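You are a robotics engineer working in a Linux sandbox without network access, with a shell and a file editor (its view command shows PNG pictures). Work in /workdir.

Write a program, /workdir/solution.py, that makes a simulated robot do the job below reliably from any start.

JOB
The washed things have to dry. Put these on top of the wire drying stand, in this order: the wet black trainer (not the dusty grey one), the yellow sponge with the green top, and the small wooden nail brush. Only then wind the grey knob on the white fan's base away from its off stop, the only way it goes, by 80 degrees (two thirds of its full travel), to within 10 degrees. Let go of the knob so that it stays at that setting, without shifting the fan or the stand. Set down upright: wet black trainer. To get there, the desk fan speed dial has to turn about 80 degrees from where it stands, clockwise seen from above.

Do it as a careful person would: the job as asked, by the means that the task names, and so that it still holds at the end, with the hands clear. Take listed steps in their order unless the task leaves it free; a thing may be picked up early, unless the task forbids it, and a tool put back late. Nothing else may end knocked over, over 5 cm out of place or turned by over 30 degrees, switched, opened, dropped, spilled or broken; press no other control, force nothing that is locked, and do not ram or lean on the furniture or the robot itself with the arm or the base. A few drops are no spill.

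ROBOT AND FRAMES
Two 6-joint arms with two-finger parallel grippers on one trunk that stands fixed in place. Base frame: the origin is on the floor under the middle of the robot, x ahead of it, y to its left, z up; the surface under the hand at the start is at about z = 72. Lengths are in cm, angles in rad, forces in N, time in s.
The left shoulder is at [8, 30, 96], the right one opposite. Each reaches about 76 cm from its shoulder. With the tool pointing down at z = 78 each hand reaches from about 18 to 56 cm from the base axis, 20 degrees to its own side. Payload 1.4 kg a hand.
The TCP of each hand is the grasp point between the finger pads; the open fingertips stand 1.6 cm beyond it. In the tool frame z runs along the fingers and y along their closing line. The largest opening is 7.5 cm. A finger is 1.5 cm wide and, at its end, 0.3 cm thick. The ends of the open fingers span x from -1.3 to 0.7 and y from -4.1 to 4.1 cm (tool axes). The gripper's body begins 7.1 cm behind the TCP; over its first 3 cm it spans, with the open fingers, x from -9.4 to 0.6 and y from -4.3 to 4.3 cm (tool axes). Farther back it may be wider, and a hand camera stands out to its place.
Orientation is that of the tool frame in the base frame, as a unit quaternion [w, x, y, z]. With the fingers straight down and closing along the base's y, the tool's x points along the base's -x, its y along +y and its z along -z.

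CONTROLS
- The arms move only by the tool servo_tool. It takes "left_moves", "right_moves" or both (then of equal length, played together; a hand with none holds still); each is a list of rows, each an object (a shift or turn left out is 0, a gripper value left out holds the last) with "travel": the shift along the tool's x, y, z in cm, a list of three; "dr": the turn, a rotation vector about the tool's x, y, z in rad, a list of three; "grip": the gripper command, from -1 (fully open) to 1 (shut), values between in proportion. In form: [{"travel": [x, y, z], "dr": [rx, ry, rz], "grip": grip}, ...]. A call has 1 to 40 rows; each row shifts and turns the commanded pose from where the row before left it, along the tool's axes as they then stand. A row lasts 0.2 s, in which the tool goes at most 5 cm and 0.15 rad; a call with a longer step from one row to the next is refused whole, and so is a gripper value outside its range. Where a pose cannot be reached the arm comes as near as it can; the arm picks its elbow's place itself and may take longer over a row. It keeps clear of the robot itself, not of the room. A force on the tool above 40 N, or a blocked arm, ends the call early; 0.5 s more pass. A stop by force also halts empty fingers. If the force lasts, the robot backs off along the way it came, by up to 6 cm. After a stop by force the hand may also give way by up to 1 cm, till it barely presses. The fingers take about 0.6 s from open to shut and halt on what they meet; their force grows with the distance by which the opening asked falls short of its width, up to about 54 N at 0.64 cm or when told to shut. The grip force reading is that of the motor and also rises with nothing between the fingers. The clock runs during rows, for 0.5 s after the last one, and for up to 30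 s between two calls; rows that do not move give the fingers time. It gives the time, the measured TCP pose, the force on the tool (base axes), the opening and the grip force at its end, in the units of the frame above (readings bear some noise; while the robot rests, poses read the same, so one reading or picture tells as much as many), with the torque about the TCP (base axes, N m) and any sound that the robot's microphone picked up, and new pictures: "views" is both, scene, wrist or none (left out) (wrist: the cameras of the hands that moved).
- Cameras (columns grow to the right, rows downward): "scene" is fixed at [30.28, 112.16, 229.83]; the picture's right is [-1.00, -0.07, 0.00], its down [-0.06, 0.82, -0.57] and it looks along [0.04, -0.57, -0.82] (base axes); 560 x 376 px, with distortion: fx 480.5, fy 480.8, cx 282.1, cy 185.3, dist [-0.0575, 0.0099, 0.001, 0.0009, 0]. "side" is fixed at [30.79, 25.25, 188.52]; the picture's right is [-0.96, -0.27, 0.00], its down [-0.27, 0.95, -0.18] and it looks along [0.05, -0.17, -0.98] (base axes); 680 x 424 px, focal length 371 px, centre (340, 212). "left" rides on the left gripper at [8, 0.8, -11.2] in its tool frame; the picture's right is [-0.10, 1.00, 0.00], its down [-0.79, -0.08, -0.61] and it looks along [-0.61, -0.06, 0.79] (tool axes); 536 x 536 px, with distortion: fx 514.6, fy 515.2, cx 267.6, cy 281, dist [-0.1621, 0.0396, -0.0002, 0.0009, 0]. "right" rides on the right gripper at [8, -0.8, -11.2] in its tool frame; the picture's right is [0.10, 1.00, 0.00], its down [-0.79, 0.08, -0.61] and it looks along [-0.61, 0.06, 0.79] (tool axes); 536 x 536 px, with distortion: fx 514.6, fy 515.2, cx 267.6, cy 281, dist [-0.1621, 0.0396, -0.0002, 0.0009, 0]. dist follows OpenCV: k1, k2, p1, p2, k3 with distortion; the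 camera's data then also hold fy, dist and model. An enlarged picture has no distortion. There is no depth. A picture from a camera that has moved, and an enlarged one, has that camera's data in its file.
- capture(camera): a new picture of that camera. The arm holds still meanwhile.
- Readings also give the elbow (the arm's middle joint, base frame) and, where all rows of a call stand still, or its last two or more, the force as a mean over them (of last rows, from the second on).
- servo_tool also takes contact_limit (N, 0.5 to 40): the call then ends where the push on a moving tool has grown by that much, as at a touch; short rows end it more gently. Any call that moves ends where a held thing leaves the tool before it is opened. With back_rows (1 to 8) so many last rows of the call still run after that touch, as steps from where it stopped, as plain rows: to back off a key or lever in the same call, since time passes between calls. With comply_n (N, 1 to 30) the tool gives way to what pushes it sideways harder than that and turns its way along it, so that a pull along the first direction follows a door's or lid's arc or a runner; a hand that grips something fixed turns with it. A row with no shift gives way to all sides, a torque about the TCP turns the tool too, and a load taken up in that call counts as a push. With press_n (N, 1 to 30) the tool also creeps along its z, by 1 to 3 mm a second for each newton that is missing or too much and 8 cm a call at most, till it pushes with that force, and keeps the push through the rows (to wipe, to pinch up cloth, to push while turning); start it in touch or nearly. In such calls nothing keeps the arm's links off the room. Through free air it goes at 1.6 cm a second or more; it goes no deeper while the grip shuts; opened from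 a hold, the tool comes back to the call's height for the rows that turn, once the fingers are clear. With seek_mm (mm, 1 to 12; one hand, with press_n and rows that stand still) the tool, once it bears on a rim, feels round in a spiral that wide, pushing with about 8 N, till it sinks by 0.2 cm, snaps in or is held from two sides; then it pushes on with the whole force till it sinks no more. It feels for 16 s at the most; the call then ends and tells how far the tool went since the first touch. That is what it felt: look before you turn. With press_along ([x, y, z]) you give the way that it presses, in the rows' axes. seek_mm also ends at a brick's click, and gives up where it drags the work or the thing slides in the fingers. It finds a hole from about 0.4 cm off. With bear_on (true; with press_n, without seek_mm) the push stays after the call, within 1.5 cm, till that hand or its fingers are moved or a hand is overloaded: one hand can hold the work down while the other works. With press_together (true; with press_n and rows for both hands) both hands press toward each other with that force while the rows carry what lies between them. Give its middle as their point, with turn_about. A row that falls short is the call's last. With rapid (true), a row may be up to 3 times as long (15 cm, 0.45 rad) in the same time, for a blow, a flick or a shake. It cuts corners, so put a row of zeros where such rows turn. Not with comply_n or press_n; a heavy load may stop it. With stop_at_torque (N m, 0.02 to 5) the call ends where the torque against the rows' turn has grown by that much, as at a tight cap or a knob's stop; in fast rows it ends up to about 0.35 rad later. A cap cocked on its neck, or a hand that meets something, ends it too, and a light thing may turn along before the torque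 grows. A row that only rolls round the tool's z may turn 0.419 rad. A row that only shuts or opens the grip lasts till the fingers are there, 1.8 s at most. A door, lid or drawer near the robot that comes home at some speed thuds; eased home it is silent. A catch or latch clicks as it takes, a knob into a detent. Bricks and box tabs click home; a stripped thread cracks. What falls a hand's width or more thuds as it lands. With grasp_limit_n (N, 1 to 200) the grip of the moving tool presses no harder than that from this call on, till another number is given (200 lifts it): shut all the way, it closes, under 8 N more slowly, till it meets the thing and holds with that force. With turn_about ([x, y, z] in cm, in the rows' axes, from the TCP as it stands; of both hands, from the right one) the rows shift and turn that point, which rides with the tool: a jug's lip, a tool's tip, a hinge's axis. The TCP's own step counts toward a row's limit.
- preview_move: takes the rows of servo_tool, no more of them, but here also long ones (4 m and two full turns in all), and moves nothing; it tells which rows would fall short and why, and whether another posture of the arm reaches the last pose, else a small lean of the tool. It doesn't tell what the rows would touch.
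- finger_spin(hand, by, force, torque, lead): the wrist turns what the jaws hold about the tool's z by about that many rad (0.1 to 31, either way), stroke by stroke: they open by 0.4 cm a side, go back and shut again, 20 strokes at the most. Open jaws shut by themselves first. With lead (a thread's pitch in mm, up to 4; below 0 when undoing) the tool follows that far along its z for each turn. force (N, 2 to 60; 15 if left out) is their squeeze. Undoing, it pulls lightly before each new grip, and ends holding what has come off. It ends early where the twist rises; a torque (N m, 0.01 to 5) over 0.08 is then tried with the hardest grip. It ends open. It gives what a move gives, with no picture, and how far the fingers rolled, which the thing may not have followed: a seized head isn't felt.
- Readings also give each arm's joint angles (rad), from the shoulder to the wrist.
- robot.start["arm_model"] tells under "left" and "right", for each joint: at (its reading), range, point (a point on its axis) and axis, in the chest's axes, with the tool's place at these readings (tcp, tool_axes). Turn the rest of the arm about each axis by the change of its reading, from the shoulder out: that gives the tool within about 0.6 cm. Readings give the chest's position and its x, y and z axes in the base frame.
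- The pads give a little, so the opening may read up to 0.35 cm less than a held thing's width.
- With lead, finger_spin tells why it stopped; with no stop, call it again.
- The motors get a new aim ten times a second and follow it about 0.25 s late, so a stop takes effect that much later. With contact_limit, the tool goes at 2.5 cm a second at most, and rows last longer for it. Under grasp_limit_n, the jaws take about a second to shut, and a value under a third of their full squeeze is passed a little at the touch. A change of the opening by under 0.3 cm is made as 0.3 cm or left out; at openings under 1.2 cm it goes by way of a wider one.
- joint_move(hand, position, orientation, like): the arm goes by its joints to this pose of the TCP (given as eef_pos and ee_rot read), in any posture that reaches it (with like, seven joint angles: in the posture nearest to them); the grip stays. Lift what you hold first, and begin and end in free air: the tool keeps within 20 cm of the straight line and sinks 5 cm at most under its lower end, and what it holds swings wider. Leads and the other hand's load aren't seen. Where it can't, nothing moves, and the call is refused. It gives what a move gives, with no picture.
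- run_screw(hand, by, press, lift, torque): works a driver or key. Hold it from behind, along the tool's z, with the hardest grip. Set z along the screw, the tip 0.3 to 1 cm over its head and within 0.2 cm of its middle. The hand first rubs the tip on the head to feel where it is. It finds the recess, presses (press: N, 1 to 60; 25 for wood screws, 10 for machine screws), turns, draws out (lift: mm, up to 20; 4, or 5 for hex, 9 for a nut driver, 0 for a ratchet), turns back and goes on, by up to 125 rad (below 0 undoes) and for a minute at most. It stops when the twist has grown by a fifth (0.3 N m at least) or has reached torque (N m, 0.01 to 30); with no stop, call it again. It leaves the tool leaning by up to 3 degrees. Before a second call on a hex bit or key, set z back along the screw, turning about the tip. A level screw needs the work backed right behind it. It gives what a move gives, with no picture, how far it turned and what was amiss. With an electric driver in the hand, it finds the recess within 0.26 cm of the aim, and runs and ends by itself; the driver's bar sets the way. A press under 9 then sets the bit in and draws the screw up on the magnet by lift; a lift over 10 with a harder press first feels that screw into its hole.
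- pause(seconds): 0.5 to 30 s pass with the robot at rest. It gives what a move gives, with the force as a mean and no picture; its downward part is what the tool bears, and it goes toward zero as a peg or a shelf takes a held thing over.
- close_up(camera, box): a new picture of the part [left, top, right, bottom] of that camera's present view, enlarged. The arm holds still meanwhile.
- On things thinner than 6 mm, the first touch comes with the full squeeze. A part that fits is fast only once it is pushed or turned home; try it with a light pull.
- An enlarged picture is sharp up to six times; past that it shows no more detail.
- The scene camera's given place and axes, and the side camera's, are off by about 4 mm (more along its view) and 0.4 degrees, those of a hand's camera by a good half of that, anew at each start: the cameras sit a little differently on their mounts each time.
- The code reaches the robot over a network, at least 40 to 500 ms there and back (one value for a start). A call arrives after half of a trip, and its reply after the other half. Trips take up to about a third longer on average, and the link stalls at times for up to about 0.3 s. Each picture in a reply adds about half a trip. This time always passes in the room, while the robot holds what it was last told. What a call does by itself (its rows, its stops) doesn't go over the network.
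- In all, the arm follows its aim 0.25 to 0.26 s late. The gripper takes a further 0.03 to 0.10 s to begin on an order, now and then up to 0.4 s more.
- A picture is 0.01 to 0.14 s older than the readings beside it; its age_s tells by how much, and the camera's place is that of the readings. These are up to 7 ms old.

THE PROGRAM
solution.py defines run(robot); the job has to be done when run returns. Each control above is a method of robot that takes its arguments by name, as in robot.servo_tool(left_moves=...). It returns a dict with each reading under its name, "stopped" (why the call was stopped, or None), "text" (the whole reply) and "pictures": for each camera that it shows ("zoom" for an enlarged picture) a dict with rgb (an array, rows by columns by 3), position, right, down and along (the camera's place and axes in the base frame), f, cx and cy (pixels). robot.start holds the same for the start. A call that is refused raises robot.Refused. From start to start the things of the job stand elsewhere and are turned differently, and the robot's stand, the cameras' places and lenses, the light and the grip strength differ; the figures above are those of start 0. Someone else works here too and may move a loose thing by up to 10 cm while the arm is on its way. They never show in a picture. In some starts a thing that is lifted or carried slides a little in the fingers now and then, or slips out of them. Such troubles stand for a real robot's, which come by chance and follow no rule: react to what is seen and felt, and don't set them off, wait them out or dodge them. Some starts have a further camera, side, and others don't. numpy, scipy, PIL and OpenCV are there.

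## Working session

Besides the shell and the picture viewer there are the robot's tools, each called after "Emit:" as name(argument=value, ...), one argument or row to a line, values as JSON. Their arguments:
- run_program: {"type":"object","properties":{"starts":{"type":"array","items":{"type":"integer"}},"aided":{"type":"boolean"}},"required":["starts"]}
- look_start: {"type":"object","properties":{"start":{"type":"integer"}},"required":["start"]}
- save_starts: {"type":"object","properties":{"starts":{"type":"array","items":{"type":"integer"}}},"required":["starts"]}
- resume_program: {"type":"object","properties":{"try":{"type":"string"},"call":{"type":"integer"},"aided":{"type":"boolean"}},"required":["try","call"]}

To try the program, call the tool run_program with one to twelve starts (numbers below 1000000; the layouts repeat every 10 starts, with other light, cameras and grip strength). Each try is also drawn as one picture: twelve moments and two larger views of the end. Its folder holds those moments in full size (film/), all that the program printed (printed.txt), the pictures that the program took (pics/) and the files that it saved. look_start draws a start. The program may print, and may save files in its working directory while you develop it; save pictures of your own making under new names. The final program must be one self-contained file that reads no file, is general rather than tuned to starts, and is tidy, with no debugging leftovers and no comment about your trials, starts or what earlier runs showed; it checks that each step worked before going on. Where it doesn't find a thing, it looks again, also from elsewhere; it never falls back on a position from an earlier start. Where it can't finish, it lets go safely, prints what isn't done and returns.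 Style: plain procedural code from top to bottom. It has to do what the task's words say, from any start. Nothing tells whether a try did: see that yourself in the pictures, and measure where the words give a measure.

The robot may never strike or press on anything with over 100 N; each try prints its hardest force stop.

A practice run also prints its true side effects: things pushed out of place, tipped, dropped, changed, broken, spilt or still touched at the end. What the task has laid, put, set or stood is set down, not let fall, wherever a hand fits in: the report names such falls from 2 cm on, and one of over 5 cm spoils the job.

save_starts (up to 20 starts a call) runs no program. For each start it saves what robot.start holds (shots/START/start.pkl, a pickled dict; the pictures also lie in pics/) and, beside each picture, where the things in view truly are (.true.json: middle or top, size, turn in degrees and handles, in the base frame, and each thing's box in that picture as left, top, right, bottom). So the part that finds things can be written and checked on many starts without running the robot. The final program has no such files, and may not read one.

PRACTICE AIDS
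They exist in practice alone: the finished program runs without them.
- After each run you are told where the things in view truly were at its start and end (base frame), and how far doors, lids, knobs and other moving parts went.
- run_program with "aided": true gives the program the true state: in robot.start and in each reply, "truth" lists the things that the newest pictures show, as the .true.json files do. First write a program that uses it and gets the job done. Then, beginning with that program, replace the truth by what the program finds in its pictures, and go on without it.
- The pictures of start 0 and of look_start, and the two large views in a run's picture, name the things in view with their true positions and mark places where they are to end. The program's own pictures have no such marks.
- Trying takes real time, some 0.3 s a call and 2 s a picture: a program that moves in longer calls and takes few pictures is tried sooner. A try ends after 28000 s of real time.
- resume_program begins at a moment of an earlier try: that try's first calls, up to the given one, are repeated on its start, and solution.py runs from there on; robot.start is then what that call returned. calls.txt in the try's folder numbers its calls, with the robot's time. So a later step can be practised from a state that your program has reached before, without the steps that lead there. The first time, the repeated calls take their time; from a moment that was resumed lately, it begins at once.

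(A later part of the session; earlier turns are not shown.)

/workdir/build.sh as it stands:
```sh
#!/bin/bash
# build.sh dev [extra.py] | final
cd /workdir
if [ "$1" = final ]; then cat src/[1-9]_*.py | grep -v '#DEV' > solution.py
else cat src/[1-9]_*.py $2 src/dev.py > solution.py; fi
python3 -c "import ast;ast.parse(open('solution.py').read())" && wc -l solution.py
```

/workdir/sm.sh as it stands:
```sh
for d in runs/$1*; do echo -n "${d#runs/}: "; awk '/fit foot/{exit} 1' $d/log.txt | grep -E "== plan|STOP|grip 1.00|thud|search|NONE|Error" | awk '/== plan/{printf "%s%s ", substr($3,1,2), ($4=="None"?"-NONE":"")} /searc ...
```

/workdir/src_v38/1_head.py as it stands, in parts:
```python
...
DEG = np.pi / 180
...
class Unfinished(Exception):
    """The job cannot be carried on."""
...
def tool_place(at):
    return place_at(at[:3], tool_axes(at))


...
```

```bash
cd /workdir && for s in 192 193 196 198; do echo == $s; awk '/LIMIT/{f=1} f' runs/073_start$s/log.txt | grep -E "LIMIT|loosen|PRESS|truth|grip|== plan|FELL|STOP" | grep -v "^ *path" | cut -c1-110 | tail -24; done
```

```text
== 192
  73.5 l n1 grip 1.00 42.8 46.4 88.2 -76.5 7.4 27.5 w 0.7 F [ 2  0 -4]  
LIMIT 26 5
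  74.3 l n1 grip 1.00 42.8 46.4 88.2 -76.5 7.4 27.5 w 0.7 F [ 2  0 -3]  
LIMIT 22 5
      truth wet trainer [41.2, 41.1, 87.2] -84.0 5 
  75.1 l n1 grip 1.00 42.8 46.4 88.2 -76.5 7.4 27.5 w 0.7 F [ 3  1 -4]  
LIMIT 18 5
      truth wet trainer [41.2, 41.2, 87.2] -84.0 5 
  75.8 l n1 grip 1.00 42.8 46.4 88.2 -76.5 7.4 27.5 w 0.7 F [ 2  1 -4]  
LIMIT 14 5
  76.6 l n1 grip 1.00 42.8 46.4 88.2 -76.5 7.4 27.6 w 0.7 F [ 2  1 -4]  
LIMIT 10 6
  77.4 l n1 grip 1.00 42.8 46.4 88.2 -76.5 7.4 27.6 w 0.7 F [ 1  1 -4]  
      truth wet trainer [58.5, 11.7, 98.1] -44.0 4 
      truth wet trainer [59.5, 11.3, 97.7] -43.0 5 
      truth wet trainer [59.8, 11.2, 91.4] -43.0 5 
  89.1 l n20 PRESS 57.5 16.7 91.8 -35.3 8.2 28.0 w 0.7 F [3 1 0]  
      truth wet trainer [59.8, 11.2, 91.1] -43.0 5 
  91.3 l n8 PRESS 57.5 16.7 91.4 -35.1 8.4 28.2 w 0.7 F [ 6 -1  4]  
      truth wet trainer [59.6, 11.2, 91.2] -43.0 5 
      truth wet trainer [59.5, 11.2, 91.5] -43.0 5 
      truth wet trainer [60.0, 11.2, 90.3] -44.0 0 
  95.5 l n1 grip -0.17 57.7 16.7 92.3 -35.0 8.4 28.7 w 4.4 F [-2  1 -4]  
  98.1 l n1 grip -0.17 57.9 15.9 97.4 -34.7 8.7 30.9 w 4.4 F [-1  1 -2]  
== 193
      truth wet trainer [48.9, 30.8, 87.4] -180.0 1 
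  81.2 l n1 grip 1.00 55.5 28.5 88.4 1.2 -8.0 39.4 w 0.97 F [ 0  0 -5]  
LIMIT 22 1
      truth wet trainer [49.0, 30.8, 87.5] -180.0 1 
  82.6 l n1 grip 1.00 55.5 28.5 88.4 1.1 -7.8 39.5 w 0.99 F [ 2  1 -5]  
LIMIT 18 1
  83.4 l n1 grip 1.00 55.5 28.5 88.4 1.1 -7.8 39.5 w 0.99 F [ 2  0 -5]  
LIMIT 14 1
      truth wet trainer [49.0, 30.9, 87.3] 179.0 1 
  84.7 l n1 grip 1.00 55.5 28.5 88.4 1.0 -7.9 39.6 w 0.99 F [ 2  0 -5]  
LIMIT 10 1
      truth wet trainer [49.1, 31.0, 87.4] 178.0 1 
  85.6 l n1 grip 1.00 55.5 28.5 88.5 1.0 -7.9 39.6 w 0.95 F [ 2  0 -5]  
      truth wet trainer [53.2, 9.2, 96.3] 178.0 2 
      truth wet trainer [53.2, 9.0, 95.1] 178.0 2 
      truth wet trainer [53.5, 8.8, 96.9] 178.0 3 
      truth wet trainer [53.9, 8.6, 90.7] 178.0 3 
  97.8 l n20 PRESS 60.1 5.1 91.9 0.9 -7.9 40.5 w 0.95 F [ 8 -4 -1]  
 100.0 l n8 PRESS 60.1 5.1 91.9 0.8 -8.1 40.8 w 0.95 F [10 -6  3]  
      truth wet trainer [53.8, 8.6, 90.7] 178.0 3 
      truth wet trainer [53.9, 8.5, 91.3] 178.0 3 
      truth wet trainer [54.1, 8.6, 90.3] 178.0 0 
 103.5 l n1 grip -0.17 60.1 5.2 92.7 0.7 -8.3 41.0 w 4.44 F [-1  1 -2]  
 106.2 l n1 grip -0.17 60.3 5.4 99.3 0.5 -9.6 43.7 w 4.44 F [-7  3 -2]  
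== 196
      truth wet trainer [53.3, 39.7, 87.7] 133.0 1 
  89.6 l n1 grip 1.00 56.0 33.4 88.2 -48.5 -8.2 33.6 w 1.01 F [ 7  2 -4]  
LIMIT 22 1
      truth wet trainer [53.4, 39.7, 87.7] 133.0 1 
  90.6 l n1 grip 1.00 56.0 33.4 88.1 -48.3 -8.2 33.6 w 1.01 F [ 1  0 -5]  
LIMIT 18 1
      truth wet trainer [54.4, 39.9, 86.8] 125.0 7 
  91.6 l n1 grip 1.00 56.0 33.4 88.2 -48.5 -8.2 33.6 w 0.99 F [ 1  0 -4]  
LIMIT 14 7
  92.6 l n1 grip 1.00 56.0 33.4 88.2 -48.5 -8.2 33.6 w 0.99 F [ 2  0 -5]  
LIMIT 10 7
      truth wet trainer [54.4, 40.0, 86.9] 125.0 7 
  94.1 l n1 grip 1.00 56.0 33.4 88.2 -48.5 -8.2 33.6 w 0.97 F [ 1  1 -4]  
      truth wet trainer [49.4, 11.0, 97.2] -159.0 7 
      truth wet trainer [49.4, 10.6, 96.7] -159.0 6 
      truth wet trainer [49.4, 10.6, 91.0] -159.0 5 
 106.3 l n20 PRESS 56.3 10.4 92.2 27.7 -7.4 33.9 w 0.97 F [ 7 -5  2]  
      truth wet trainer [49.3, 10.6, 91.0] -159.0 5 
 108.7 l n8 PRESS 56.3 10.4 92.2 27.7 -7.6 33.9 w 0.97 F [ 8 -5  3]  
      truth wet trainer [49.2, 10.7, 91.0] -159.0 5 
      truth wet trainer [49.3, 10.6, 91.4] -159.0 5 
      truth wet trainer [49.7, 10.7, 90.3] -159.0 0 
 112.9 l n1 grip -0.17 56.2 10.5 92.7 27.7 -7.5 33.9 w 4.37 F [-2  0 -3]  
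 115.9 l n1 grip -0.17 56.4 10.6 98.0 27.7 -8.9 34.9 w 4.37 F [-3  0 -3]  
== 198
LIMIT 22 1
 159.3 l n1 grip 1.00 31.2 29.9 88.2 52.6 -8.0 27.6 w 0.56 F [ 1  0 -3]  
LIMIT 18 0
 160.1 l n1 grip 1.00 31.2 29.9 88.2 52.6 -8.0 27.6 w 0.56 F [ 2 -1 -3]  
LIMIT 14 0
      truth wet trainer [32.3, 36.7, 87.3] 57.0 1 
 160.9 l n1 grip 1.00 31.2 30.0 88.2 52.6 -7.8 27.5 w 0.57 F [ 0 -1 -4]  
LIMIT 10 1
      truth wet trainer [32.4, 36.7, 87.3] 56.0 1 
 162.2 l n1 grip 1.00 31.2 30.0 88.2 52.5 -7.9 27.6 w 0.53 F [ 2 -1 -4]  
      truth wet trainer [52.3, 10.0, 97.1] -16.0 6 
 168.0 l n1 grip 1.00 45.6 9.3 98.0 -19.7 -6.0 27.0 w 0.53 F [-4  2 -4]  
      truth wet trainer [52.5, 9.9, 91.4] -16.0 6 
 173.2 l n20 PRESS 45.8 9.2 92.2 -19.8 -6.0 27.0 w 0.53 F [ 0  0 -2]  
      truth wet trainer [53.1, 9.5, 90.7] -16.0 5 
 175.4 l n8 PRESS 46.4 8.9 91.4 -20.1 -6.2 28.8 w 0.53 F [0 0 1]  
      truth wet trainer [53.4, 9.4, 90.6] -16.0 5 
 177.6 l n8 PRESS 46.7 8.8 91.1 -20.3 -6.3 29.7 w 0.53 F [0 1 3]  
 178.3 l n1 grip 1.00 46.7 8.8 91.1 -20.3 -6.3 29.7 w 0.53 F [0 1 3]  
      truth wet trainer [53.3, 9.4, 90.7] -16.0 5 
      truth wet trainer [53.2, 9.5, 90.7] -16.0 5 
      truth wet trainer [53.2, 9.8, 90.3] -16.0 0 
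 181.6 l n1 grip -0.17 46.8 8.8 91.7 -20.1 -5.9 29.4 w 4.43 F [-1  1 -2]  
 184.1 l n1 grip -0.17 47.0 8.9 95.9 -20.1 -5.7 29.5 w 4.43 F [ 0 -1 -3]  
```

```bash
cd /workdir && cat > x_tilt.py <<'EOF'
def set_knob(world,by): pass
_pos=put_on_stand
def put_on_stand(world,name):
    _pos(world,name)
    raise Unfinished('test')
_sos=set_on_stand
def set_on_stand(world,spot):
    o=[spot.station+np.array([0,0,0,0,0,s*17*DEG]) for s in (1,-1)]
    spot.station=min(o,key=lambda s:(tool_place(s)@world.held.in_hand)[2,0])
    return _sos(world,spot)
EOF
./build.sh dev x_tilt.py
```

```text
1601 solution.py
```

Emit:
run_program(
  starts=[190,194,195],
  aided=true,
)

```text
start 190: the program ran to its end; ended at 119 s after 37 calls; force stops 0; side effects: none; picture: runs/074_start190/film.png
truly, at the start (base frame, cm): wet trainer middle [39.6, 39.9, 77.5], turned -78.0 degrees; wire drying stand top [57.4, 5.8, 84.8], turned -154.0 degrees; sponge middle [38.1, -32.7, 73.6]; nail brush middle [31.5, 12.0, 73.7], turned 63.0 degrees; desk fan speed dial middle [61.3, -28.2, 76.7], turned to 0.0 degrees (shut 0.0, open 120.0); desk fan vanes middle [63.5, -30.0, 98.5], turned to -0.6 degrees (shut 0.0, open 180.0); desk fan middle [66.7, -32.6, 91.9], turned -129.0 degrees; wire drying stand middle [57.4, 5.8, 78.4], turned -154.0 degrees
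truly, at the end (base frame, cm): wet trainer middle [60.4, 8.7, 90.3], turned -34.0 degrees; wire drying stand top [57.4, 5.8, 84.8], turned -154.0 degrees; sponge middle [38.1, -32.7, 73.6]; nail brush middle [31.5, 12.0, 73.7], turned 63.0 degrees; desk fan speed dial middle [61.3, -28.2, 76.7], turned to 0.0 degrees (shut 0.0, open 120.0); desk fan vanes middle [63.5, -30.0, 98.5], turned to -0.6 degrees (shut 0.0, open 180.0)
truly, parts that move: desk fan speed dial turns from 0 (shut) to 120 (open) degrees: 0 at the start, 0 to 0 on the way, 0 at the end; desk fan vanes turns from 0 (shut) to 180 (open) degrees: -0.6 at the start, -0.6 to -0.6 on the way, -0.6 at the end
Not done: trainer on the stand, sponge on the stand, brush on the stand, knob set (test).

start 194: the program ran to its end; ended at 138 s after 46 calls; force stops 0; side effects: none; picture: runs/074_start194/film.png
truly, at the start (base frame, cm): wet trainer middle [32.7, 36.1, 77.5], turned 26.0 degrees; wire drying stand top [53.4, -0.4, 84.8], turned 166.0 degrees; sponge middle [29.0, -14.1, 73.6]; nail brush middle [27.9, 9.2, 73.7], turned -127.0 degrees; desk fan speed dial middle [56.3, -33.2, 76.7], turned to 0.0 degrees (shut 0.0, open 120.0); desk fan vanes middle [58.5, -35.0, 98.5], turned to -0.6 degrees (shut 0.0, open 180.0); desk fan middle [61.7, -37.6, 91.9], turned -129.0 degrees; wire drying stand middle [53.4, -0.4, 78.4], turned 166.0 degrees; desk fan cord middle [76.3, -47.8, 73.2]
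truly, at the end (base frame, cm): wet trainer middle [43.2, 3.9, 90.3], turned -99.0 degrees; wire drying stand top [53.4, -0.4, 84.8], turned 166.0 degrees; sponge middle [29.0, -14.1, 73.6]; nail brush middle [27.9, 9.2, 73.7], turned -127.0 degrees; desk fan speed dial middle [56.3, -33.2, 76.7], turned to 0.0 degrees (shut 0.0, open 120.0); desk fan vanes middle [58.5, -35.0, 98.5], turned to -0.6 degrees (shut 0.0, open 180.0); desk fan middle [61.7, -37.6, 91.9], turned -129.0 degrees
truly, parts that move: desk fan speed dial turns from 0 (shut) to 120 (open) degrees: 0 at the start, 0 to 0 on the way, 0 at the end; desk fan vanes turns from 0 (shut) to 180 (open) degrees: -0.6 at the start, -0.6 to -0.6 on the way, -0.6 at the end
Not done: trainer on the stand, sponge on the stand, brush on the stand, knob set (test).

start 195: the program ran to its end; ended at 124 s after 45 calls; force stops 0; side effects: none; picture: runs/074_start195/film.png
truly, at the start (base frame, cm): wet trainer middle [51.5, 33.1, 77.5], turned -178.0 degrees; wire drying stand top [53.1, 4.3, 84.8], turned -80.0 degrees; sponge middle [38.5, -26.2, 73.6]; nail brush middle [29.2, 6.0, 73.7], turned 65.0 degrees; desk fan speed dial middle [61.3, -28.2, 76.7], turned to 0.0 degrees (shut 0.0, open 120.0); desk fan vanes middle [63.5, -30.0, 98.5], turned to -0.6 degrees (shut 0.0, open 180.0); desk fan middle [66.7, -32.6, 91.9], turned -129.0 degrees; wire drying stand middle [53.1, 4.3, 78.4], turned -80.0 degrees
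truly, at the end (base frame, cm): wet trainer middle [51.9, 13.7, 90.3], turned 179.0 degrees; wire drying stand top [53.1, 4.3, 84.8], turned -80.0 degrees; sponge middle [38.5, -26.2, 73.6]; nail brush middle [29.2, 6.0, 73.7], turned 65.0 degrees; desk fan speed dial middle [61.3, -28.2, 76.7], turned to 0.0 degrees (shut 0.0, open 120.0); desk fan vanes middle [63.5, -30.0, 98.5], turned to -0.6 degrees (shut 0.0, open 180.0)
truly, parts that move: desk fan speed dial turns from 0 (shut) to 120 (open) degrees: 0 at the start, 0 to 0 on the way, 0 at the end; desk fan vanes turns from 0 (shut) to 180 (open) degrees: -0.6 at the start, -0.6 to -0.6 on the way, -0.6 at the end
Not done: trainer on the stand, sponge on the stand, brush on the stand, knob set (test).
```

```bash
cd /workdir && for s in 190 194 195; do echo == $s; awk '/fit stand/{f=1} f' runs/074_start$s/log.txt | grep -E "LIMIT|loosen|PRESS|truth|grip|== plan|FELL|STOP" | grep -v "^ *path" | cut -c1-110 | head -24; done
```

```text
== 190
== plan trainer ('left', '40.7 46.9 77.8 -66.5 8.0 28.0', '3.4', '->', '57.2 13.9 90.6 -34.9 8.0 28.0', '10.7'
      truth wet trainer [59.8, 9.0, 98.1] -35.0 2 
      truth wet trainer [60.4, 8.8, 97.1] -34.0 2 
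      truth wet trainer [60.4, 8.8, 97.0] -34.0 2 
      truth wet trainer [61.0, 8.5, 90.5] -34.0 2 
 102.5 l n20 PRESS 57.7 13.8 91.7 -34.9 8.0 27.7 w 0.76 F [ 8 -3 -2]  
      truth wet trainer [61.2, 8.3, 90.4] -34.0 1 
 104.8 l n8 PRESS 57.9 13.7 91.4 -34.7 8.1 28.8 w 0.76 F [ 7 -3  2]  
      truth wet trainer [60.9, 8.4, 90.4] -34.0 1 
      truth wet trainer [60.5, 8.5, 90.6] -34.0 2 
      truth wet trainer [60.4, 8.7, 90.3] -34.0 0 
 108.6 l n1 grip -0.17 57.8 13.7 92.0 -34.6 8.1 28.5 w 4.35 F [-2  1 -3]  
 111.5 l n1 grip -0.17 57.9 13.0 97.8 -34.4 8.5 31.2 w 4.35 F [-2  3 -2]  
== 194
== plan trainer ('left', '24.2 34.6 77.8 46.1 8.0 3.0', '-0.2', '->', '46.6 10.3 90.6 -93.0 8.0 3.0', '4.6')
      truth wet trainer [43.4, 3.5, 95.8] -97.0 11 
      truth wet trainer [43.4, 3.6, 91.7] -97.0 11 
 111.0 l n20 PRESS 46.6 10.5 93.8 -93.1 8.2 1.9 w 0.86 F [ 5 -2  2]  
      truth wet trainer [43.4, 3.6, 91.6] -97.0 10 
 113.3 l n8 PRESS 46.6 10.6 93.7 -93.0 8.2 2.1 w 0.86 F [ 5 -2  3]  
   loosen 3.1
 114.1 l n1 grip 1.00 46.6 10.6 93.7 -93.1 8.2 2.2 w 0.91 F [ 5 -3  2]  
      truth wet trainer [43.5, 3.6, 90.8] -99.0 3 
 118.8 l n20 PRESS 46.9 10.5 92.0 -92.7 8.9 2.5 w 0.91 F [3 0 2]  
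      truth wet trainer [43.5, 3.7, 90.4] -99.0 2 
 121.0 l n8 PRESS 46.8 10.6 91.3 -92.7 8.9 2.3 w 0.91 F [ 2 -1  2]  
 123.3 l n8 PRESS 46.9 10.6 91.3 -92.7 9.0 2.4 w 0.91 F [ 5 -2  4]  
 124.7 l n1 grip 1.00 46.9 10.6 91.3 -92.7 9.0 2.4 w 0.86 F [ 2 -2  3]  
      truth wet trainer [43.2, 3.9, 90.5] -99.0 1 
      truth wet trainer [43.2, 3.9, 90.9] -99.0 1 
      truth wet trainer [43.2, 3.9, 90.3] -99.0 0 
 128.4 l n1 grip -0.17 46.8 10.6 92.1 -92.8 8.8 2.1 w 4.37 F [-1  1 -1]  
 131.1 l n1 grip -0.17 46.3 10.7 95.9 -92.8 8.6 2.1 w 4.37 F [0 1 0]  
== 195
      truth wet trainer [52.4, 13.3, 93.4] -178.0 21 
  89.8 l n20 PRESS 58.3 11.1 96.4 1.4 -7.9 51.9 w 0.92 F [2 0 3]  
      truth wet trainer [52.4, 13.3, 93.3] -179.0 20 
  92.1 l n8 PRESS 58.4 11.1 96.2 1.2 -8.1 52.4 w 0.92 F [ 1 -1  2]  
   loosen 5.6
      truth wet trainer [52.5, 13.2, 93.3] -179.0 20 
  93.5 l n1 grip 1.00 58.4 11.1 96.2 1.3 -8.2 52.5 w 0.95 F [-1  1  2]  
      truth wet trainer [52.4, 13.2, 92.2] -180.0 14 
  98.3 l n20 PRESS 58.7 10.9 94.5 1.1 -8.5 53.3 w 0.95 F [1 0 0]  
      truth wet trainer [52.5, 13.2, 91.9] 180.0 13 
 100.6 l n8 PRESS 58.9 10.8 93.9 1.1 -8.8 54.0 w 0.95 F [-1  1  1]  
      truth wet trainer [52.5, 13.2, 91.6] 180.0 11 
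 102.9 l n8 PRESS 59.0 10.8 93.4 0.9 -8.8 54.2 w 0.95 F [1 0 2]  
 105.2 l n8 PRESS 59.1 10.8 93.3 0.9 -9.0 54.6 w 0.95 F [ 0 -1  1]  
 106.2 l n1 grip 1.00 59.1 10.7 93.3 0.8 -9.0 54.6 w 0.9 F [1 0 3]  
      truth wet trainer [52.2, 13.3, 91.5] 179.0 9 
      truth wet trainer [51.8, 13.4, 91.3] 179.0 8 
      truth wet trainer [51.3, 13.7, 91.2] 179.0 6 
      truth wet trainer [51.3, 13.6, 91.5] 179.0 6 
      truth wet trainer [51.3, 13.7, 91.7] 179.0 6 
      truth wet trainer [51.9, 13.7, 90.3] 179.0 0 
 112.9 l n1 grip -0.17 58.2 11.1 93.2 1.3 -7.5 50.9 w 4.4 F [-3  1 -3]  
 115.7 l n1 grip -0.17 58.6 11.3 98.6 1.2 -8.3 53.0 w 4.4 F [ 0 -1 -2]  
```

```bash
cd /workdir && cp -r src src_v39 && ./build.sh dev
```

```text
1591 solution.py
```

Emit:
run_program(
  starts=[200,201,202,203,204,205,206,207,208,209,212,219],
  aided=true,
)

```text
start 200: the program ran to its end; ended at 335 s after 168 calls; force stops 0; side effects: none; picture: runs/075_start200/film.png
truly, at the start (base frame, cm): wet trainer middle [39.6, 39.9, 77.5], turned -78.0 degrees; wire drying stand top [57.4, 5.8, 84.8], turned -154.0 degrees; sponge middle [38.1, -32.7, 73.6]; nail brush middle [31.5, 12.0, 73.7], turned 63.0 degrees; desk fan speed dial middle [61.3, -28.2, 76.7], turned to 0.0 degrees (shut 0.0, open 120.0); desk fan vanes middle [63.5, -30.0, 98.5], turned to -0.6 degrees (shut 0.0, open 180.0); desk fan middle [66.7, -32.6, 91.9], turned -129.0 degrees; wire drying stand middle [57.4, 5.8, 78.4], turned -154.0 degrees
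truly, at the end (base frame, cm): wet trainer middle [60.0, 8.3, 90.3], turned -35.0 degrees; wire drying stand top [57.4, 5.8, 84.8], turned -153.0 degrees; sponge middle [54.2, -4.5, 86.4]; nail brush middle [47.4, 4.2, 86.5], turned -32.0 degrees; desk fan speed dial middle [61.3, -28.2, 76.7], turned to 83.7 degrees (shut 0.0, open 120.0); desk fan vanes middle [63.5, -30.0, 98.5], turned to 176021.9 degrees (shut 0.0, open 180.0)
truly, parts that move: desk fan speed dial turns from 0 (shut) to 120 (open) degrees: 0 at the start, 0 to 83.7 on the way, 83.7 at the end; desk fan vanes turns from 0 (shut) to 180 (open) degrees: -0.6 at the start, -0.6 to 176022 on the way, 176022 at the end
Done: trainer, sponge and brush are on the stand, and the knob is set.

start 201: the program ran to its end; ended at 298 s after 140 calls; force stops 0; side effects: none; picture: runs/075_start201/film.png
truly, at the start (base frame, cm): wet trainer middle [33.0, 32.4, 77.5], turned -66.0 degrees; wire drying stand top [58.2, 3.7, 84.8], turned -93.0 degrees; sponge middle [34.2, -17.0, 73.6]; nail brush middle [38.3, 10.6, 73.7], turned 118.0 degrees; desk fan speed dial middle [61.3, -28.2, 76.7], turned to 0.0 degrees (shut 0.0, open 120.0); desk fan vanes middle [63.5, -30.0, 98.5], turned to -0.6 degrees (shut 0.0, open 180.0); desk fan middle [66.7, -32.6, 91.9], turned -129.0 degrees; wire drying stand middle [58.2, 3.7, 78.4], turned -93.0 degrees
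truly, at the end (base frame, cm): wet trainer middle [59.2, 10.8, 90.3], turned -47.0 degrees; wire drying stand top [58.2, 3.7, 84.8], turned -93.0 degrees; sponge middle [53.8, -4.8, 86.4]; nail brush middle [52.9, 4.6, 86.5], turned 153.0 degrees; desk fan speed dial middle [61.3, -28.1, 76.7], turned to 78.5 degrees (shut 0.0, open 120.0); desk fan vanes middle [63.5, -29.9, 98.5], turned to 88411.9 degrees (shut 0.0, open 180.0)
truly, parts that move: desk fan speed dial turns from 0 (shut) to 120 (open) degrees: 0 at the start, 0 to 78.5 on the way, 78.5 at the end; desk fan vanes turns from 0 (shut) to 180 (open) degrees: -0.6 at the start, -0.6 to 88411.9 on the way, 88411.9 at the end
Done: trainer, sponge and brush are on the stand, and the knob is set.

start 202: the program ran to its end; ended at 263 s after 151 calls; force stops 0; side effects: none; picture: runs/075_start202/film.png
truly, at the start (base frame, cm): wet trainer middle [42.0, 41.7, 77.5], turned -95.0 degrees; wire drying stand top [60.4, 4.9, 84.8], turned -96.0 degrees; sponge middle [46.3, -22.0, 73.6]; nail brush middle [35.2, 1.8, 73.7], turned 12.0 degrees; desk fan speed dial middle [66.3, -28.2, 76.7], turned to 0.0 degrees (shut 0.0, open 120.0); desk fan vanes middle [68.5, -30.0, 98.5], turned to -0.6 degrees (shut 0.0, open 180.0); desk fan middle [71.7, -32.6, 91.9], turned -129.0 degrees; wire drying stand middle [60.4, 4.9, 78.4], turned -96.0 degrees
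truly, at the end (base frame, cm): wet trainer middle [60.2, 14.2, 90.3], turned -24.0 degrees; wire drying stand top [60.4, 4.9, 84.8], turned -96.0 degrees; sponge middle [64.9, -2.6, 86.4]; nail brush middle [53.8, 3.8, 86.5], turned -47.0 degrees; desk fan speed dial middle [66.3, -28.1, 76.7], turned to 78.6 degrees (shut 0.0, open 120.0)
truly, parts that move: desk fan speed dial turns from 0 (shut) to 120 (open) degrees: 0 at the start, 0 to 78.6 on the way, 78.6 at the end; desk fan vanes turns from 0 (shut) to 180 (open) degrees: -0.6 at the start, -0.6 to 61319.9 on the way, 61319.9 at the end
Done: trainer, sponge and brush are on the stand, and the knob is set.

start 203: the program ran to its end; ended at 300 s after 148 calls; force stops 0; side effects: none; picture: runs/075_start203/film.png
truly, at the start (base frame, cm): wet trainer middle [49.3, 30.1, 77.5], turned 180.0 degrees; wire drying stand top [58.8, 0.8, 84.8], turned -180.0 degrees; sponge middle [33.5, -22.6, 73.6]; nail brush middle [28.6, 0.5, 73.7], turned 42.0 degrees; desk fan speed dial middle [61.3, -28.2, 76.7], turned to 0.0 degrees (shut 0.0, open 120.0); desk fan vanes middle [63.5, -30.0, 98.5], turned to -0.6 degrees (shut 0.0, open 180.0); desk fan middle [66.7, -32.6, 91.9], turned -129.0 degrees; wire drying stand middle [58.8, 0.8, 78.4], turned -180.0 degrees
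truly, at the end (base frame, cm): wet trainer middle [53.2, 10.1, 90.3], turned 160.0 degrees; wire drying stand top [58.8, 0.8, 84.8], turned -180.0 degrees; sponge middle [62.7, -4.2, 86.4]; nail brush middle [47.8, -4.9, 86.5], turned 52.0 degrees; desk fan speed dial middle [61.3, -28.2, 76.7], turned to 78.5 degrees (shut 0.0, open 120.0); desk fan vanes middle [63.5, -30.0, 98.5], turned to 89295.3 degrees (shut 0.0, open 180.0)
truly, parts that move: desk fan speed dial turns from 0 (shut) to 120 (open) degrees: 0 at the start, 0 to 78.5 on the way, 78.5 at the end; desk fan vanes turns from 0 (shut) to 180 (open) degrees: -0.6 at the start, -0.6 to 89295.3 on the way, 89295.3 at the end
Done: trainer, sponge and brush are on the stand, and the knob is set.

start 204: the program ran to its end; ended at 285 s after 144 calls; force stops 0; side effects: none; picture: runs/075_start204/film.png
truly, at the start (base frame, cm): wet trainer middle [32.7, 36.1, 77.5], turned 26.0 degrees; wire drying stand top [53.4, -0.4, 84.8], turned 166.0 degrees; sponge middle [29.0, -14.1, 73.6]; nail brush middle [27.9, 9.2, 73.7], turned -127.0 degrees; desk fan speed dial middle [56.3, -33.2, 76.7], turned to 0.0 degrees (shut 0.0, open 120.0); desk fan vanes middle [58.5, -35.0, 98.5], turned to -0.6 degrees (shut 0.0, open 180.0); desk fan middle [61.7, -37.6, 91.9], turned -129.0 degrees; wire drying stand middle [53.4, -0.4, 78.4], turned 166.0 degrees; desk fan cord middle [76.3, -47.8, 73.2]
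truly, at the end (base frame, cm): wet trainer middle [43.8, 4.4, 90.3], turned -98.0 degrees; wire drying stand top [53.4, -0.4, 84.8], turned 166.0 degrees; sponge middle [60.1, -7.4, 86.4]; nail brush middle [55.6, 6.2, 86.5], turned -61.0 degrees; desk fan speed dial middle [56.3, -33.1, 76.7], turned to 78.9 degrees (shut 0.0, open 120.0); desk fan vanes middle [58.5, -34.9, 98.5], turned to 96917.6 degrees (shut 0.0, open 180.0); desk fan middle [61.7, -37.6, 91.9], turned -129.0 degrees
truly, parts that move: desk fan speed dial turns from 0 (shut) to 120 (open) degrees: 0 at the start, 0 to 78.9 on the way, 78.9 at the end; desk fan vanes turns from 0 (shut) to 180 (open) degrees: -0.6 at the start, -0.6 to 96917.6 on the way, 96917.6 at the end
Done: trainer, sponge and brush are on the stand, and the knob is set.

start 205: the program ran to its end; ended at 366 s after 162 calls; force stops 0; side effects: none; picture: runs/075_start205/film.png
truly, at the start (base frame, cm): wet trainer middle [51.5, 33.1, 77.5], turned -178.0 degrees; wire drying stand top [53.1, 4.3, 84.8], turned -80.0 degrees; sponge middle [38.5, -26.2, 73.6]; nail brush middle [29.2, 6.0, 73.7], turned 65.0 degrees; desk fan speed dial middle [61.3, -28.2, 76.7], turned to 0.0 degrees (shut 0.0, open 120.0); desk fan vanes middle [63.5, -30.0, 98.5], turned to -0.6 degrees (shut 0.0, open 180.0); desk fan middle [66.7, -32.6, 91.9], turned -129.0 degrees; wire drying stand middle [53.1, 4.3, 78.4], turned -80.0 degrees
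truly, at the end (base frame, cm): wet trainer middle [51.9, 10.1, 90.3], turned 169.0 degrees; wire drying stand top [53.1, 4.3, 84.8], turned -80.0 degrees; sponge middle [47.1, -1.4, 86.4]; nail brush middle [57.2, -4.3, 86.5], turned 38.0 degrees; desk fan speed dial middle [61.3, -28.1, 76.7], turned to 78.9 degrees (shut 0.0, open 120.0); desk fan vanes middle [63.5, -29.9, 98.5], turned to 94166.6 degrees (shut 0.0, open 180.0)
truly, parts that move: desk fan speed dial turns from 0 (shut) to 120 (open) degrees: 0 at the start, 0 to 78.9 on the way, 78.9 at the end; desk fan vanes turns from 0 (shut) to 180 (open) degrees: -0.6 at the start, -0.6 to 94166.6 on the way, 94166.6 at the end
Done: trainer, sponge and brush are on the stand, and the knob is set.

start 206: the program ran to its end; ended at 327 s after 169 calls; force stops 0; side effects: none; picture: runs/075_start206/film.png
truly, at the start (base frame, cm): wet trainer middle [53.0, 39.5, 77.5], turned 133.0 degrees; wire drying stand top [49.1, 2.7, 84.8], turned 91.0 degrees; sponge middle [29.5, -24.0, 73.6]; nail brush middle [29.2, 13.4, 73.7], turned -105.0 degrees; desk fan speed dial middle [61.3, -28.2, 76.7], turned to 0.0 degrees (shut 0.0, open 120.0); desk fan vanes middle [63.5, -30.0, 98.5], turned to -0.6 degrees (shut 0.0, open 180.0); desk fan middle [66.7, -32.6, 91.9], turned -129.0 degrees; wire drying stand middle [49.1, 2.7, 78.4], turned 91.0 degrees
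truly, at the end (base frame, cm): wet trainer middle [49.8, 11.5, 90.3], turned -167.0 degrees; wire drying stand top [49.1, 2.7, 84.8], turned 91.0 degrees; sponge middle [54.7, -3.7, 86.4]; nail brush middle [42.9, -0.7, 86.5], turned -82.0 degrees; desk fan speed dial middle [61.3, -28.2, 76.7], turned to 79.1 degrees (shut 0.0, open 120.0); desk fan vanes middle [63.5, -30.0, 98.5], turned to 98785.5 degrees (shut 0.0, open 180.0); wire drying stand middle [49.1, 2.7, 78.4], turned 91.0 degrees
truly, parts that move: desk fan speed dial turns from 0 (shut) to 120 (open) degrees: 0 at the start, 0 to 79.1 on the way, 79.1 at the end; desk fan vanes turns from 0 (shut) to 180 (open) degrees: -0.6 at the start, -0.6 to 98785.5 on the way, 98785.5 at the end
Done: trainer, sponge and brush are on the stand, and the knob is set.

start 207: the program ran to its end; ended at 406 s after 200 calls; force stops 0; side effects: none; picture: runs/075_start207/film.png
truly, at the start (base frame, cm): wet trainer middle [43.2, 36.4, 77.5], turned 170.0 degrees; wire drying stand top [58.0, 5.5, 84.8], turned 83.0 degrees; sponge middle [44.2, -23.5, 73.6]; nail brush middle [36.4, 16.0, 73.7], turned 152.0 degrees; desk fan speed dial middle [66.3, -28.2, 76.7], turned to 0.0 degrees (shut 0.0, open 120.0); desk fan vanes middle [68.5, -30.0, 98.5], turned to -0.6 degrees (shut 0.0, open 180.0); wire drying stand middle [58.0, 5.5, 78.4], turned 83.0 degrees; desk fan middle [71.7, -32.6, 91.9], turned -129.0 degrees
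truly, at the end (base frame, cm): wet trainer middle [55.8, 15.3, 90.3], turned 160.0 degrees; wire drying stand top [58.0, 5.5, 84.8], turned 83.0 degrees; sponge middle [60.7, -2.2, 86.4]; nail brush middle [51.2, 4.4, 86.5], turned -155.0 degrees; desk fan speed dial middle [66.3, -28.1, 76.7], turned to 79.2 degrees (shut 0.0, open 120.0)
truly, parts that move: desk fan speed dial turns from 0 (shut) to 120 (open) degrees: 0 at the start, 0 to 79.2 on the way, 79.2 at the end; desk fan vanes turns from 0 (shut) to 180 (open) degrees: -0.6 at the start, -0.6 to 312697 on the way, 312697 at the end
Done: trainer, sponge and brush are on the stand, and the knob is set.

start 208: the program ran to its end; ended at 306 s after 148 calls; force stops 0; side effects: none; picture: runs/075_start208/film.png
truly, at the start (base frame, cm): wet trainer middle [36.9, 36.9, 77.5], turned 47.0 degrees; wire drying stand top [49.9, 3.6, 84.8], turned 176.0 degrees; sponge middle [30.0, -29.0, 73.6]; nail brush middle [24.9, 5.3, 73.7], turned 91.0 degrees; desk fan speed dial middle [56.3, -28.2, 76.7], turned to 0.0 degrees (shut 0.0, open 120.0); wire drying stand middle [49.9, 3.6, 78.4], turned 176.0 degrees; desk fan vanes middle [58.5, -30.0, 98.5], turned to -0.6 degrees (shut 0.0, open 180.0); desk fan middle [61.7, -32.6, 91.9], turned -129.0 degrees
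truly, at the end (base frame, cm): wet trainer middle [51.2, 12.6, 90.3], turned -7.0 degrees; wire drying stand top [49.9, 3.6, 84.8], turned 177.0 degrees; sponge middle [40.9, 1.7, 86.4]; nail brush middle [50.5, -0.6, 86.5], turned 39.0 degrees; desk fan speed dial middle [56.3, -28.2, 76.7], turned to 78.6 degrees (shut 0.0, open 120.0); desk fan vanes middle [58.5, -30.0, 98.5], turned to 114430.0 degrees (shut 0.0, open 180.0); desk fan middle [61.7, -32.6, 91.9], turned -129.0 degrees
truly, parts that move: desk fan speed dial turns from 0 (shut) to 120 (open) degrees: 0 at the start, 0 to 78.6 on the way, 78.6 at the end; desk fan vanes turns from 0 (shut) to 180 (open) degrees: -0.6 at the start, -0.6 to 114430 on the way, 114430 at the end
Done: trainer, sponge and brush are on the stand, and the knob is set.

start 209: the program ran to its end; ended at 312 s after 164 calls; force stops 0; side effects: none; picture: runs/075_start209/film.png
truly, at the start (base frame, cm): wet trainer middle [46.7, 40.6, 77.5], turned -136.0 degrees; wire drying stand top [51.6, 4.8, 84.8], turned 89.0 degrees; sponge middle [28.9, -14.9, 73.6]; nail brush middle [29.2, 14.9, 73.7], turned 52.0 degrees; desk fan speed dial middle [61.3, -28.2, 76.7], turned to 0.0 degrees (shut 0.0, open 120.0); desk fan vanes middle [63.5, -30.0, 98.5], turned to -0.6 degrees (shut 0.0, open 180.0); desk fan middle [66.7, -32.6, 91.9], turned -129.0 degrees; wire drying stand middle [51.6, 4.8, 78.4], turned 89.0 degrees
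truly, at the end (base frame, cm): wet trainer middle [51.8, 11.4, 90.3], turned 153.0 degrees; wire drying stand top [51.6, 4.8, 84.8], turned 89.0 degrees; sponge middle [53.9, -3.1, 86.4]; nail brush middle [44.1, 1.2, 86.5], turned 97.0 degrees; desk fan speed dial middle [61.3, -28.2, 76.7], turned to 79.5 degrees (shut 0.0, open 120.0); desk fan vanes middle [63.5, -30.0, 98.5], turned to 79904.8 degrees (shut 0.0, open 180.0)
truly, parts that move: desk fan speed dial turns from 0 (shut) to 120 (open) degrees: 0 at the start, 0 to 79.5 on the way, 79.5 at the end; desk fan vanes turns from 0 (shut) to 180 (open) degrees: -0.6 at the start, -0.6 to 79904.8 on the way, 79904.8 at the end
Done: trainer, sponge and brush are on the stand, and the knob is set.

start 212: the program ran to its end; ended at 326 s after 168 calls; force stops 0; side effects: none; picture: runs/075_start212/film.png
truly, at the start (base frame, cm): wet trainer middle [42.0, 41.7, 77.5], turned -95.0 degrees; wire drying stand top [60.4, 4.9, 84.8], turned -96.0 degrees; sponge middle [46.3, -22.0, 73.6]; nail brush middle [35.2, 1.8, 73.7], turned 12.0 degrees; desk fan speed dial middle [66.3, -28.2, 76.7], turned to 0.0 degrees (shut 0.0, open 120.0); desk fan vanes middle [68.5, -30.0, 98.5], turned to -0.6 degrees (shut 0.0, open 180.0); desk fan middle [71.7, -32.6, 91.9], turned -129.0 degrees; wire drying stand middle [60.4, 4.9, 78.4], turned -96.0 degrees
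truly, at the end (base frame, cm): wet trainer middle [60.4, 14.4, 90.3], turned -24.0 degrees; wire drying stand top [60.4, 4.9, 84.8], turned -96.0 degrees; sponge middle [66.1, -1.7, 86.4]; nail brush middle [53.5, -3.1, 86.5], turned 23.0 degrees; desk fan speed dial middle [66.3, -28.1, 76.7], turned to 77.8 degrees (shut 0.0, open 120.0)
truly, parts that move: desk fan speed dial turns from 0 (shut) to 120 (open) degrees: 0 at the start, 0 to 77.8 on the way, 77.8 at the end; desk fan vanes turns from 0 (shut) to 180 (open) degrees: -0.6 at the start, -0.6 to 68012.4 on the way, 68012.4 at the end
Done: trainer, sponge and brush are on the stand, and the knob is set.

start 219: the program ran to its end; ended at 591 s after 293 calls; force stops 0; side effects: none; picture: runs/075_start219/film.png
truly, at the start (base frame, cm): wet trainer middle [46.7, 40.6, 77.5], turned -136.0 degrees; wire drying stand top [51.6, 4.8, 84.8], turned 89.0 degrees; sponge middle [28.9, -14.9, 73.6]; nail brush middle [29.2, 14.9, 73.7], turned 52.0 degrees; desk fan speed dial middle [61.3, -28.2, 76.7], turned to 0.0 degrees (shut 0.0, open 120.0); desk fan vanes middle [63.5, -30.0, 98.5], turned to -0.6 degrees (shut 0.0, open 180.0); desk fan middle [66.7, -32.6, 91.9], turned -129.0 degrees; wire drying stand middle [51.6, 4.8, 78.4], turned 89.0 degrees
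truly, at the end (base frame, cm): wet trainer middle [52.2, 11.7, 90.3], turned 126.0 degrees; wire drying stand top [51.6, 4.8, 84.8], turned 89.0 degrees; sponge middle [53.0, -3.5, 86.4]; nail brush middle [44.6, 5.5, 86.5], turned -58.0 degrees; desk fan speed dial middle [61.3, -28.2, 76.7], turned to 79.5 degrees (shut 0.0, open 120.0); desk fan vanes middle [63.5, -30.0, 98.5], turned to 92551.3 degrees (shut 0.0, open 180.0)
truly, parts that move: desk fan speed dial turns from 0 (shut) to 120 (open) degrees: 0 at the start, 0 to 79.5 on the way, 79.5 at the end; desk fan vanes turns from 0 (shut) to 180 (open) degrees: -0.6 at the start, -0.6 to 92551.3 on the way, 92551.3 at the end
Done: trainer, sponge and brush are on the stand, and the knob is set.
```

```bash
cd /workdir && ./sm.sh 075; grep -c -E "FELL|loosen" runs/075*/log.txt | grep -v ":0"; echo == 207;  awk '/fit foot/{f=1} f' runs/075_start207/log.txt | grep -E "READ|sight|truth desk fan speed|grip 1.00|STOP|fit foot|FELL" | cut -c1-120 | head -40
```

```text
075_start200: sf.81 ss.89 st.68 ss.82 sb.77 tr (0.9) (0.9) sp (5.1) (0.0) br (3.61) |0.3/0.0|75.2/79.3|79.1/83.7
075_start201: sf.73 ss.85 st.58 ss.65 sb.70 tr (0.99) (0.92) sp (5.25) (0.03) br (3.76) |-0.7/0.0|76.3/78.5
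075_start202: sf.83 ss.74 st.63 ss.76 sb.71 tr (1.16) (0.75) sp (5.34) (0.0) br (3.6) |0.6/0.0|77.7/78.6
075_start203: sf.86 ss.84 st.75 ss.62 sb.62 tr (0.88) (0.87) sp (5.51) (0.04) br (3.63) |0.1/0.0|76.5/78.5
075_start204: sf.85 ss.71 st.64 ss.74 sb.75 tr (0.95) (0.92) sp (5.37) (0.03) br (3.57) |-1.0/0.0|77.5/78.9
075_start205: sf.88 ss.85 st.75 ss.79 sb.83 tr st.76 tr (0.7) (0.7) sp (5.28) (0.0) br (3.57) |-1.9/0.0|77.5/78.9
075_start206: sf.88 ss.85 st.74 ss.64 sb.68 tr (0.98) (0.95) sp (5.38) (0.0) br (3.76) LEFT STOP (0.0) sb.78 sb.89 br (3.9) |-0.1/0.0|78.4/79.1
075_start207: sf.78 ss.77 st.62 ss.77 sb.78 tr (0.68) (0.68) sp (4.94) (0.0) br (3.57) |-1.0/0.0|66.7/68.8|57.3/59.9|76.0/79.2
075_start208: sf.92 ss.86 st.79 ss.80 sb.68 tr (0.6) (0.56) sp (5.16) (0.0) br (3.6) |-1.5/0.0|77.9/78.6
075_start209: sf.89 ss.73 st.66 ss.61 sb.72 tr (0.67) (0.67) LEFT STOP (0.0) st.70 tr (0.67) (0.67) sp (5.6) (0.0) br (3.58) |-2.0/0.0|77.5/79.5
075_start212: sf.87 ss.78 st.72 ss.76 sb.65 tr st.74 tr (1.13) (0.78) sp (4.99) (2.54) (0.0) br (3.59) |-0.7/0.0|77.4/77.8
075_start219: sf.85 ss.85 st.68 ss.60 sb.73 tr (1.01) (0.92) sp (5.59) (0.0) br (3.57) LEFT STOP (0.0) sb.79 sb.95 br (3.36) sb.79 sb.92 br (3.61) LEFT STOP (0.0) sb.79 sb.93 br sb.88 br (3.61) LEFT STOP (0.0) sb.76 sb.91 br (3.57) |-0.2/0.0|78.4/79.5
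== 207
   fit foot #32 q 0.88 up [-3.  2.] moved 2.3 err [ 1.  -0.   0.7 -0.8] tilt None
   READ -1.0 true 0.0
   fit foot #35 q 0.45 up [-3.  2.] moved 0.7 err [ 0.7 -0.3  1.1 -1.7] tilt None
   sight [-1.4  -0.23  0.14] dark 0.67
 247.3 r n1 grip 1.00 65.2 -27.5 77.5 -26.5 -0.5 69.2 w 3.12 F [-2 -1  1]  
      truth desk fan speed dial [66.3, -28.2, 76.7]   18.9
      truth desk fan speed dial [66.3, -28.2, 76.7]   17.8
      truth desk fan speed dial [66.3, -28.2, 76.7]   16.6
 260.3 r n1 grip 1.00 64.9 -27.6 77.3 -25.5 -1.1 68.6 w 3.14 F [3 2 0]  
      truth desk fan speed dial [66.3, -28.2, 76.7]   36.6
 273.1 r n1 grip 1.00 64.9 -27.4 77.3 -25.8 -1.0 68.5 w 3.15 F [0 1 0]  
      truth desk fan speed dial [66.3, -28.2, 76.7]   56.8
      truth desk fan speed dial [66.3, -28.2, 76.7]   60.4
      truth desk fan speed dial [66.3, -28.2, 76.7]   59.8
 285.4 r n1 grip 1.00 65.0 -27.6 77.5 -26.1 -0.8 68.5 w 3.17 F [4 2 0]  
      truth desk fan speed dial [66.3, -28.2, 76.7]   69.5
   fit foot #38 q 0.84 up [-2.  1.] moved 1.4 err [ 0.5 -0.1  1.1 -1.6] tilt None
   READ 66.7 true 68.8
   fit foot #41 q 0.49 up [-2.  1.] moved 0.4 err [ 0.2 -0.   1.2 -2.1] tilt None
      truth desk fan speed dial [66.3, -28.2, 76.7]   59.4
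   sight [-0.11 -0.08 -0.2 ] dark 0.52
      truth desk fan speed dial [66.3, -28.2, 76.7]   57.3
 330.2 r n1 grip 1.00 66.1 -28.1 77.4 -30.1 1.9 66.1 w 3.15 F [0 1 0]  
      truth desk fan speed dial [66.3, -28.2, 76.7]   62.8
      truth desk fan speed dial [66.3, -28.2, 76.7]   59.7
   fit foot #44 q 0.86 up [-2.  2.] moved 0.5 err [ 0.5 -0.1  1.  -1.3] tilt None
   READ 57.3 true 59.9
   fit foot #47 q 0.50 up [-2.  1.] moved 0.5 err [ 0.2  0.   1.3 -1.8] tilt None
   sight [-0.66 -0.18 -0.38] dark 0.49
 371.6 r n1 grip 1.00 65.4 -27.6 77.5 -31.0 -0.4 66.8 w 3.17 F [-1  0  0]  
      truth desk fan speed dial [66.3, -28.2, 76.7]   70.2
      truth desk fan speed dial [66.3, -28.1, 76.7]   69.4
 382.4 r n1 grip 1.00 65.3 -27.6 77.3 -30.8 -0.3 66.6 w 3.15 F [3 1 0]  
      truth desk fan speed dial [66.3, -28.1, 76.7]   79.2
   fit foot #50 q 0.85 up [-2.  1.] moved 1.0 err [ 0.5 -0.1  1.1 -1.5] tilt None
   READ 76.0 true 79.2
```

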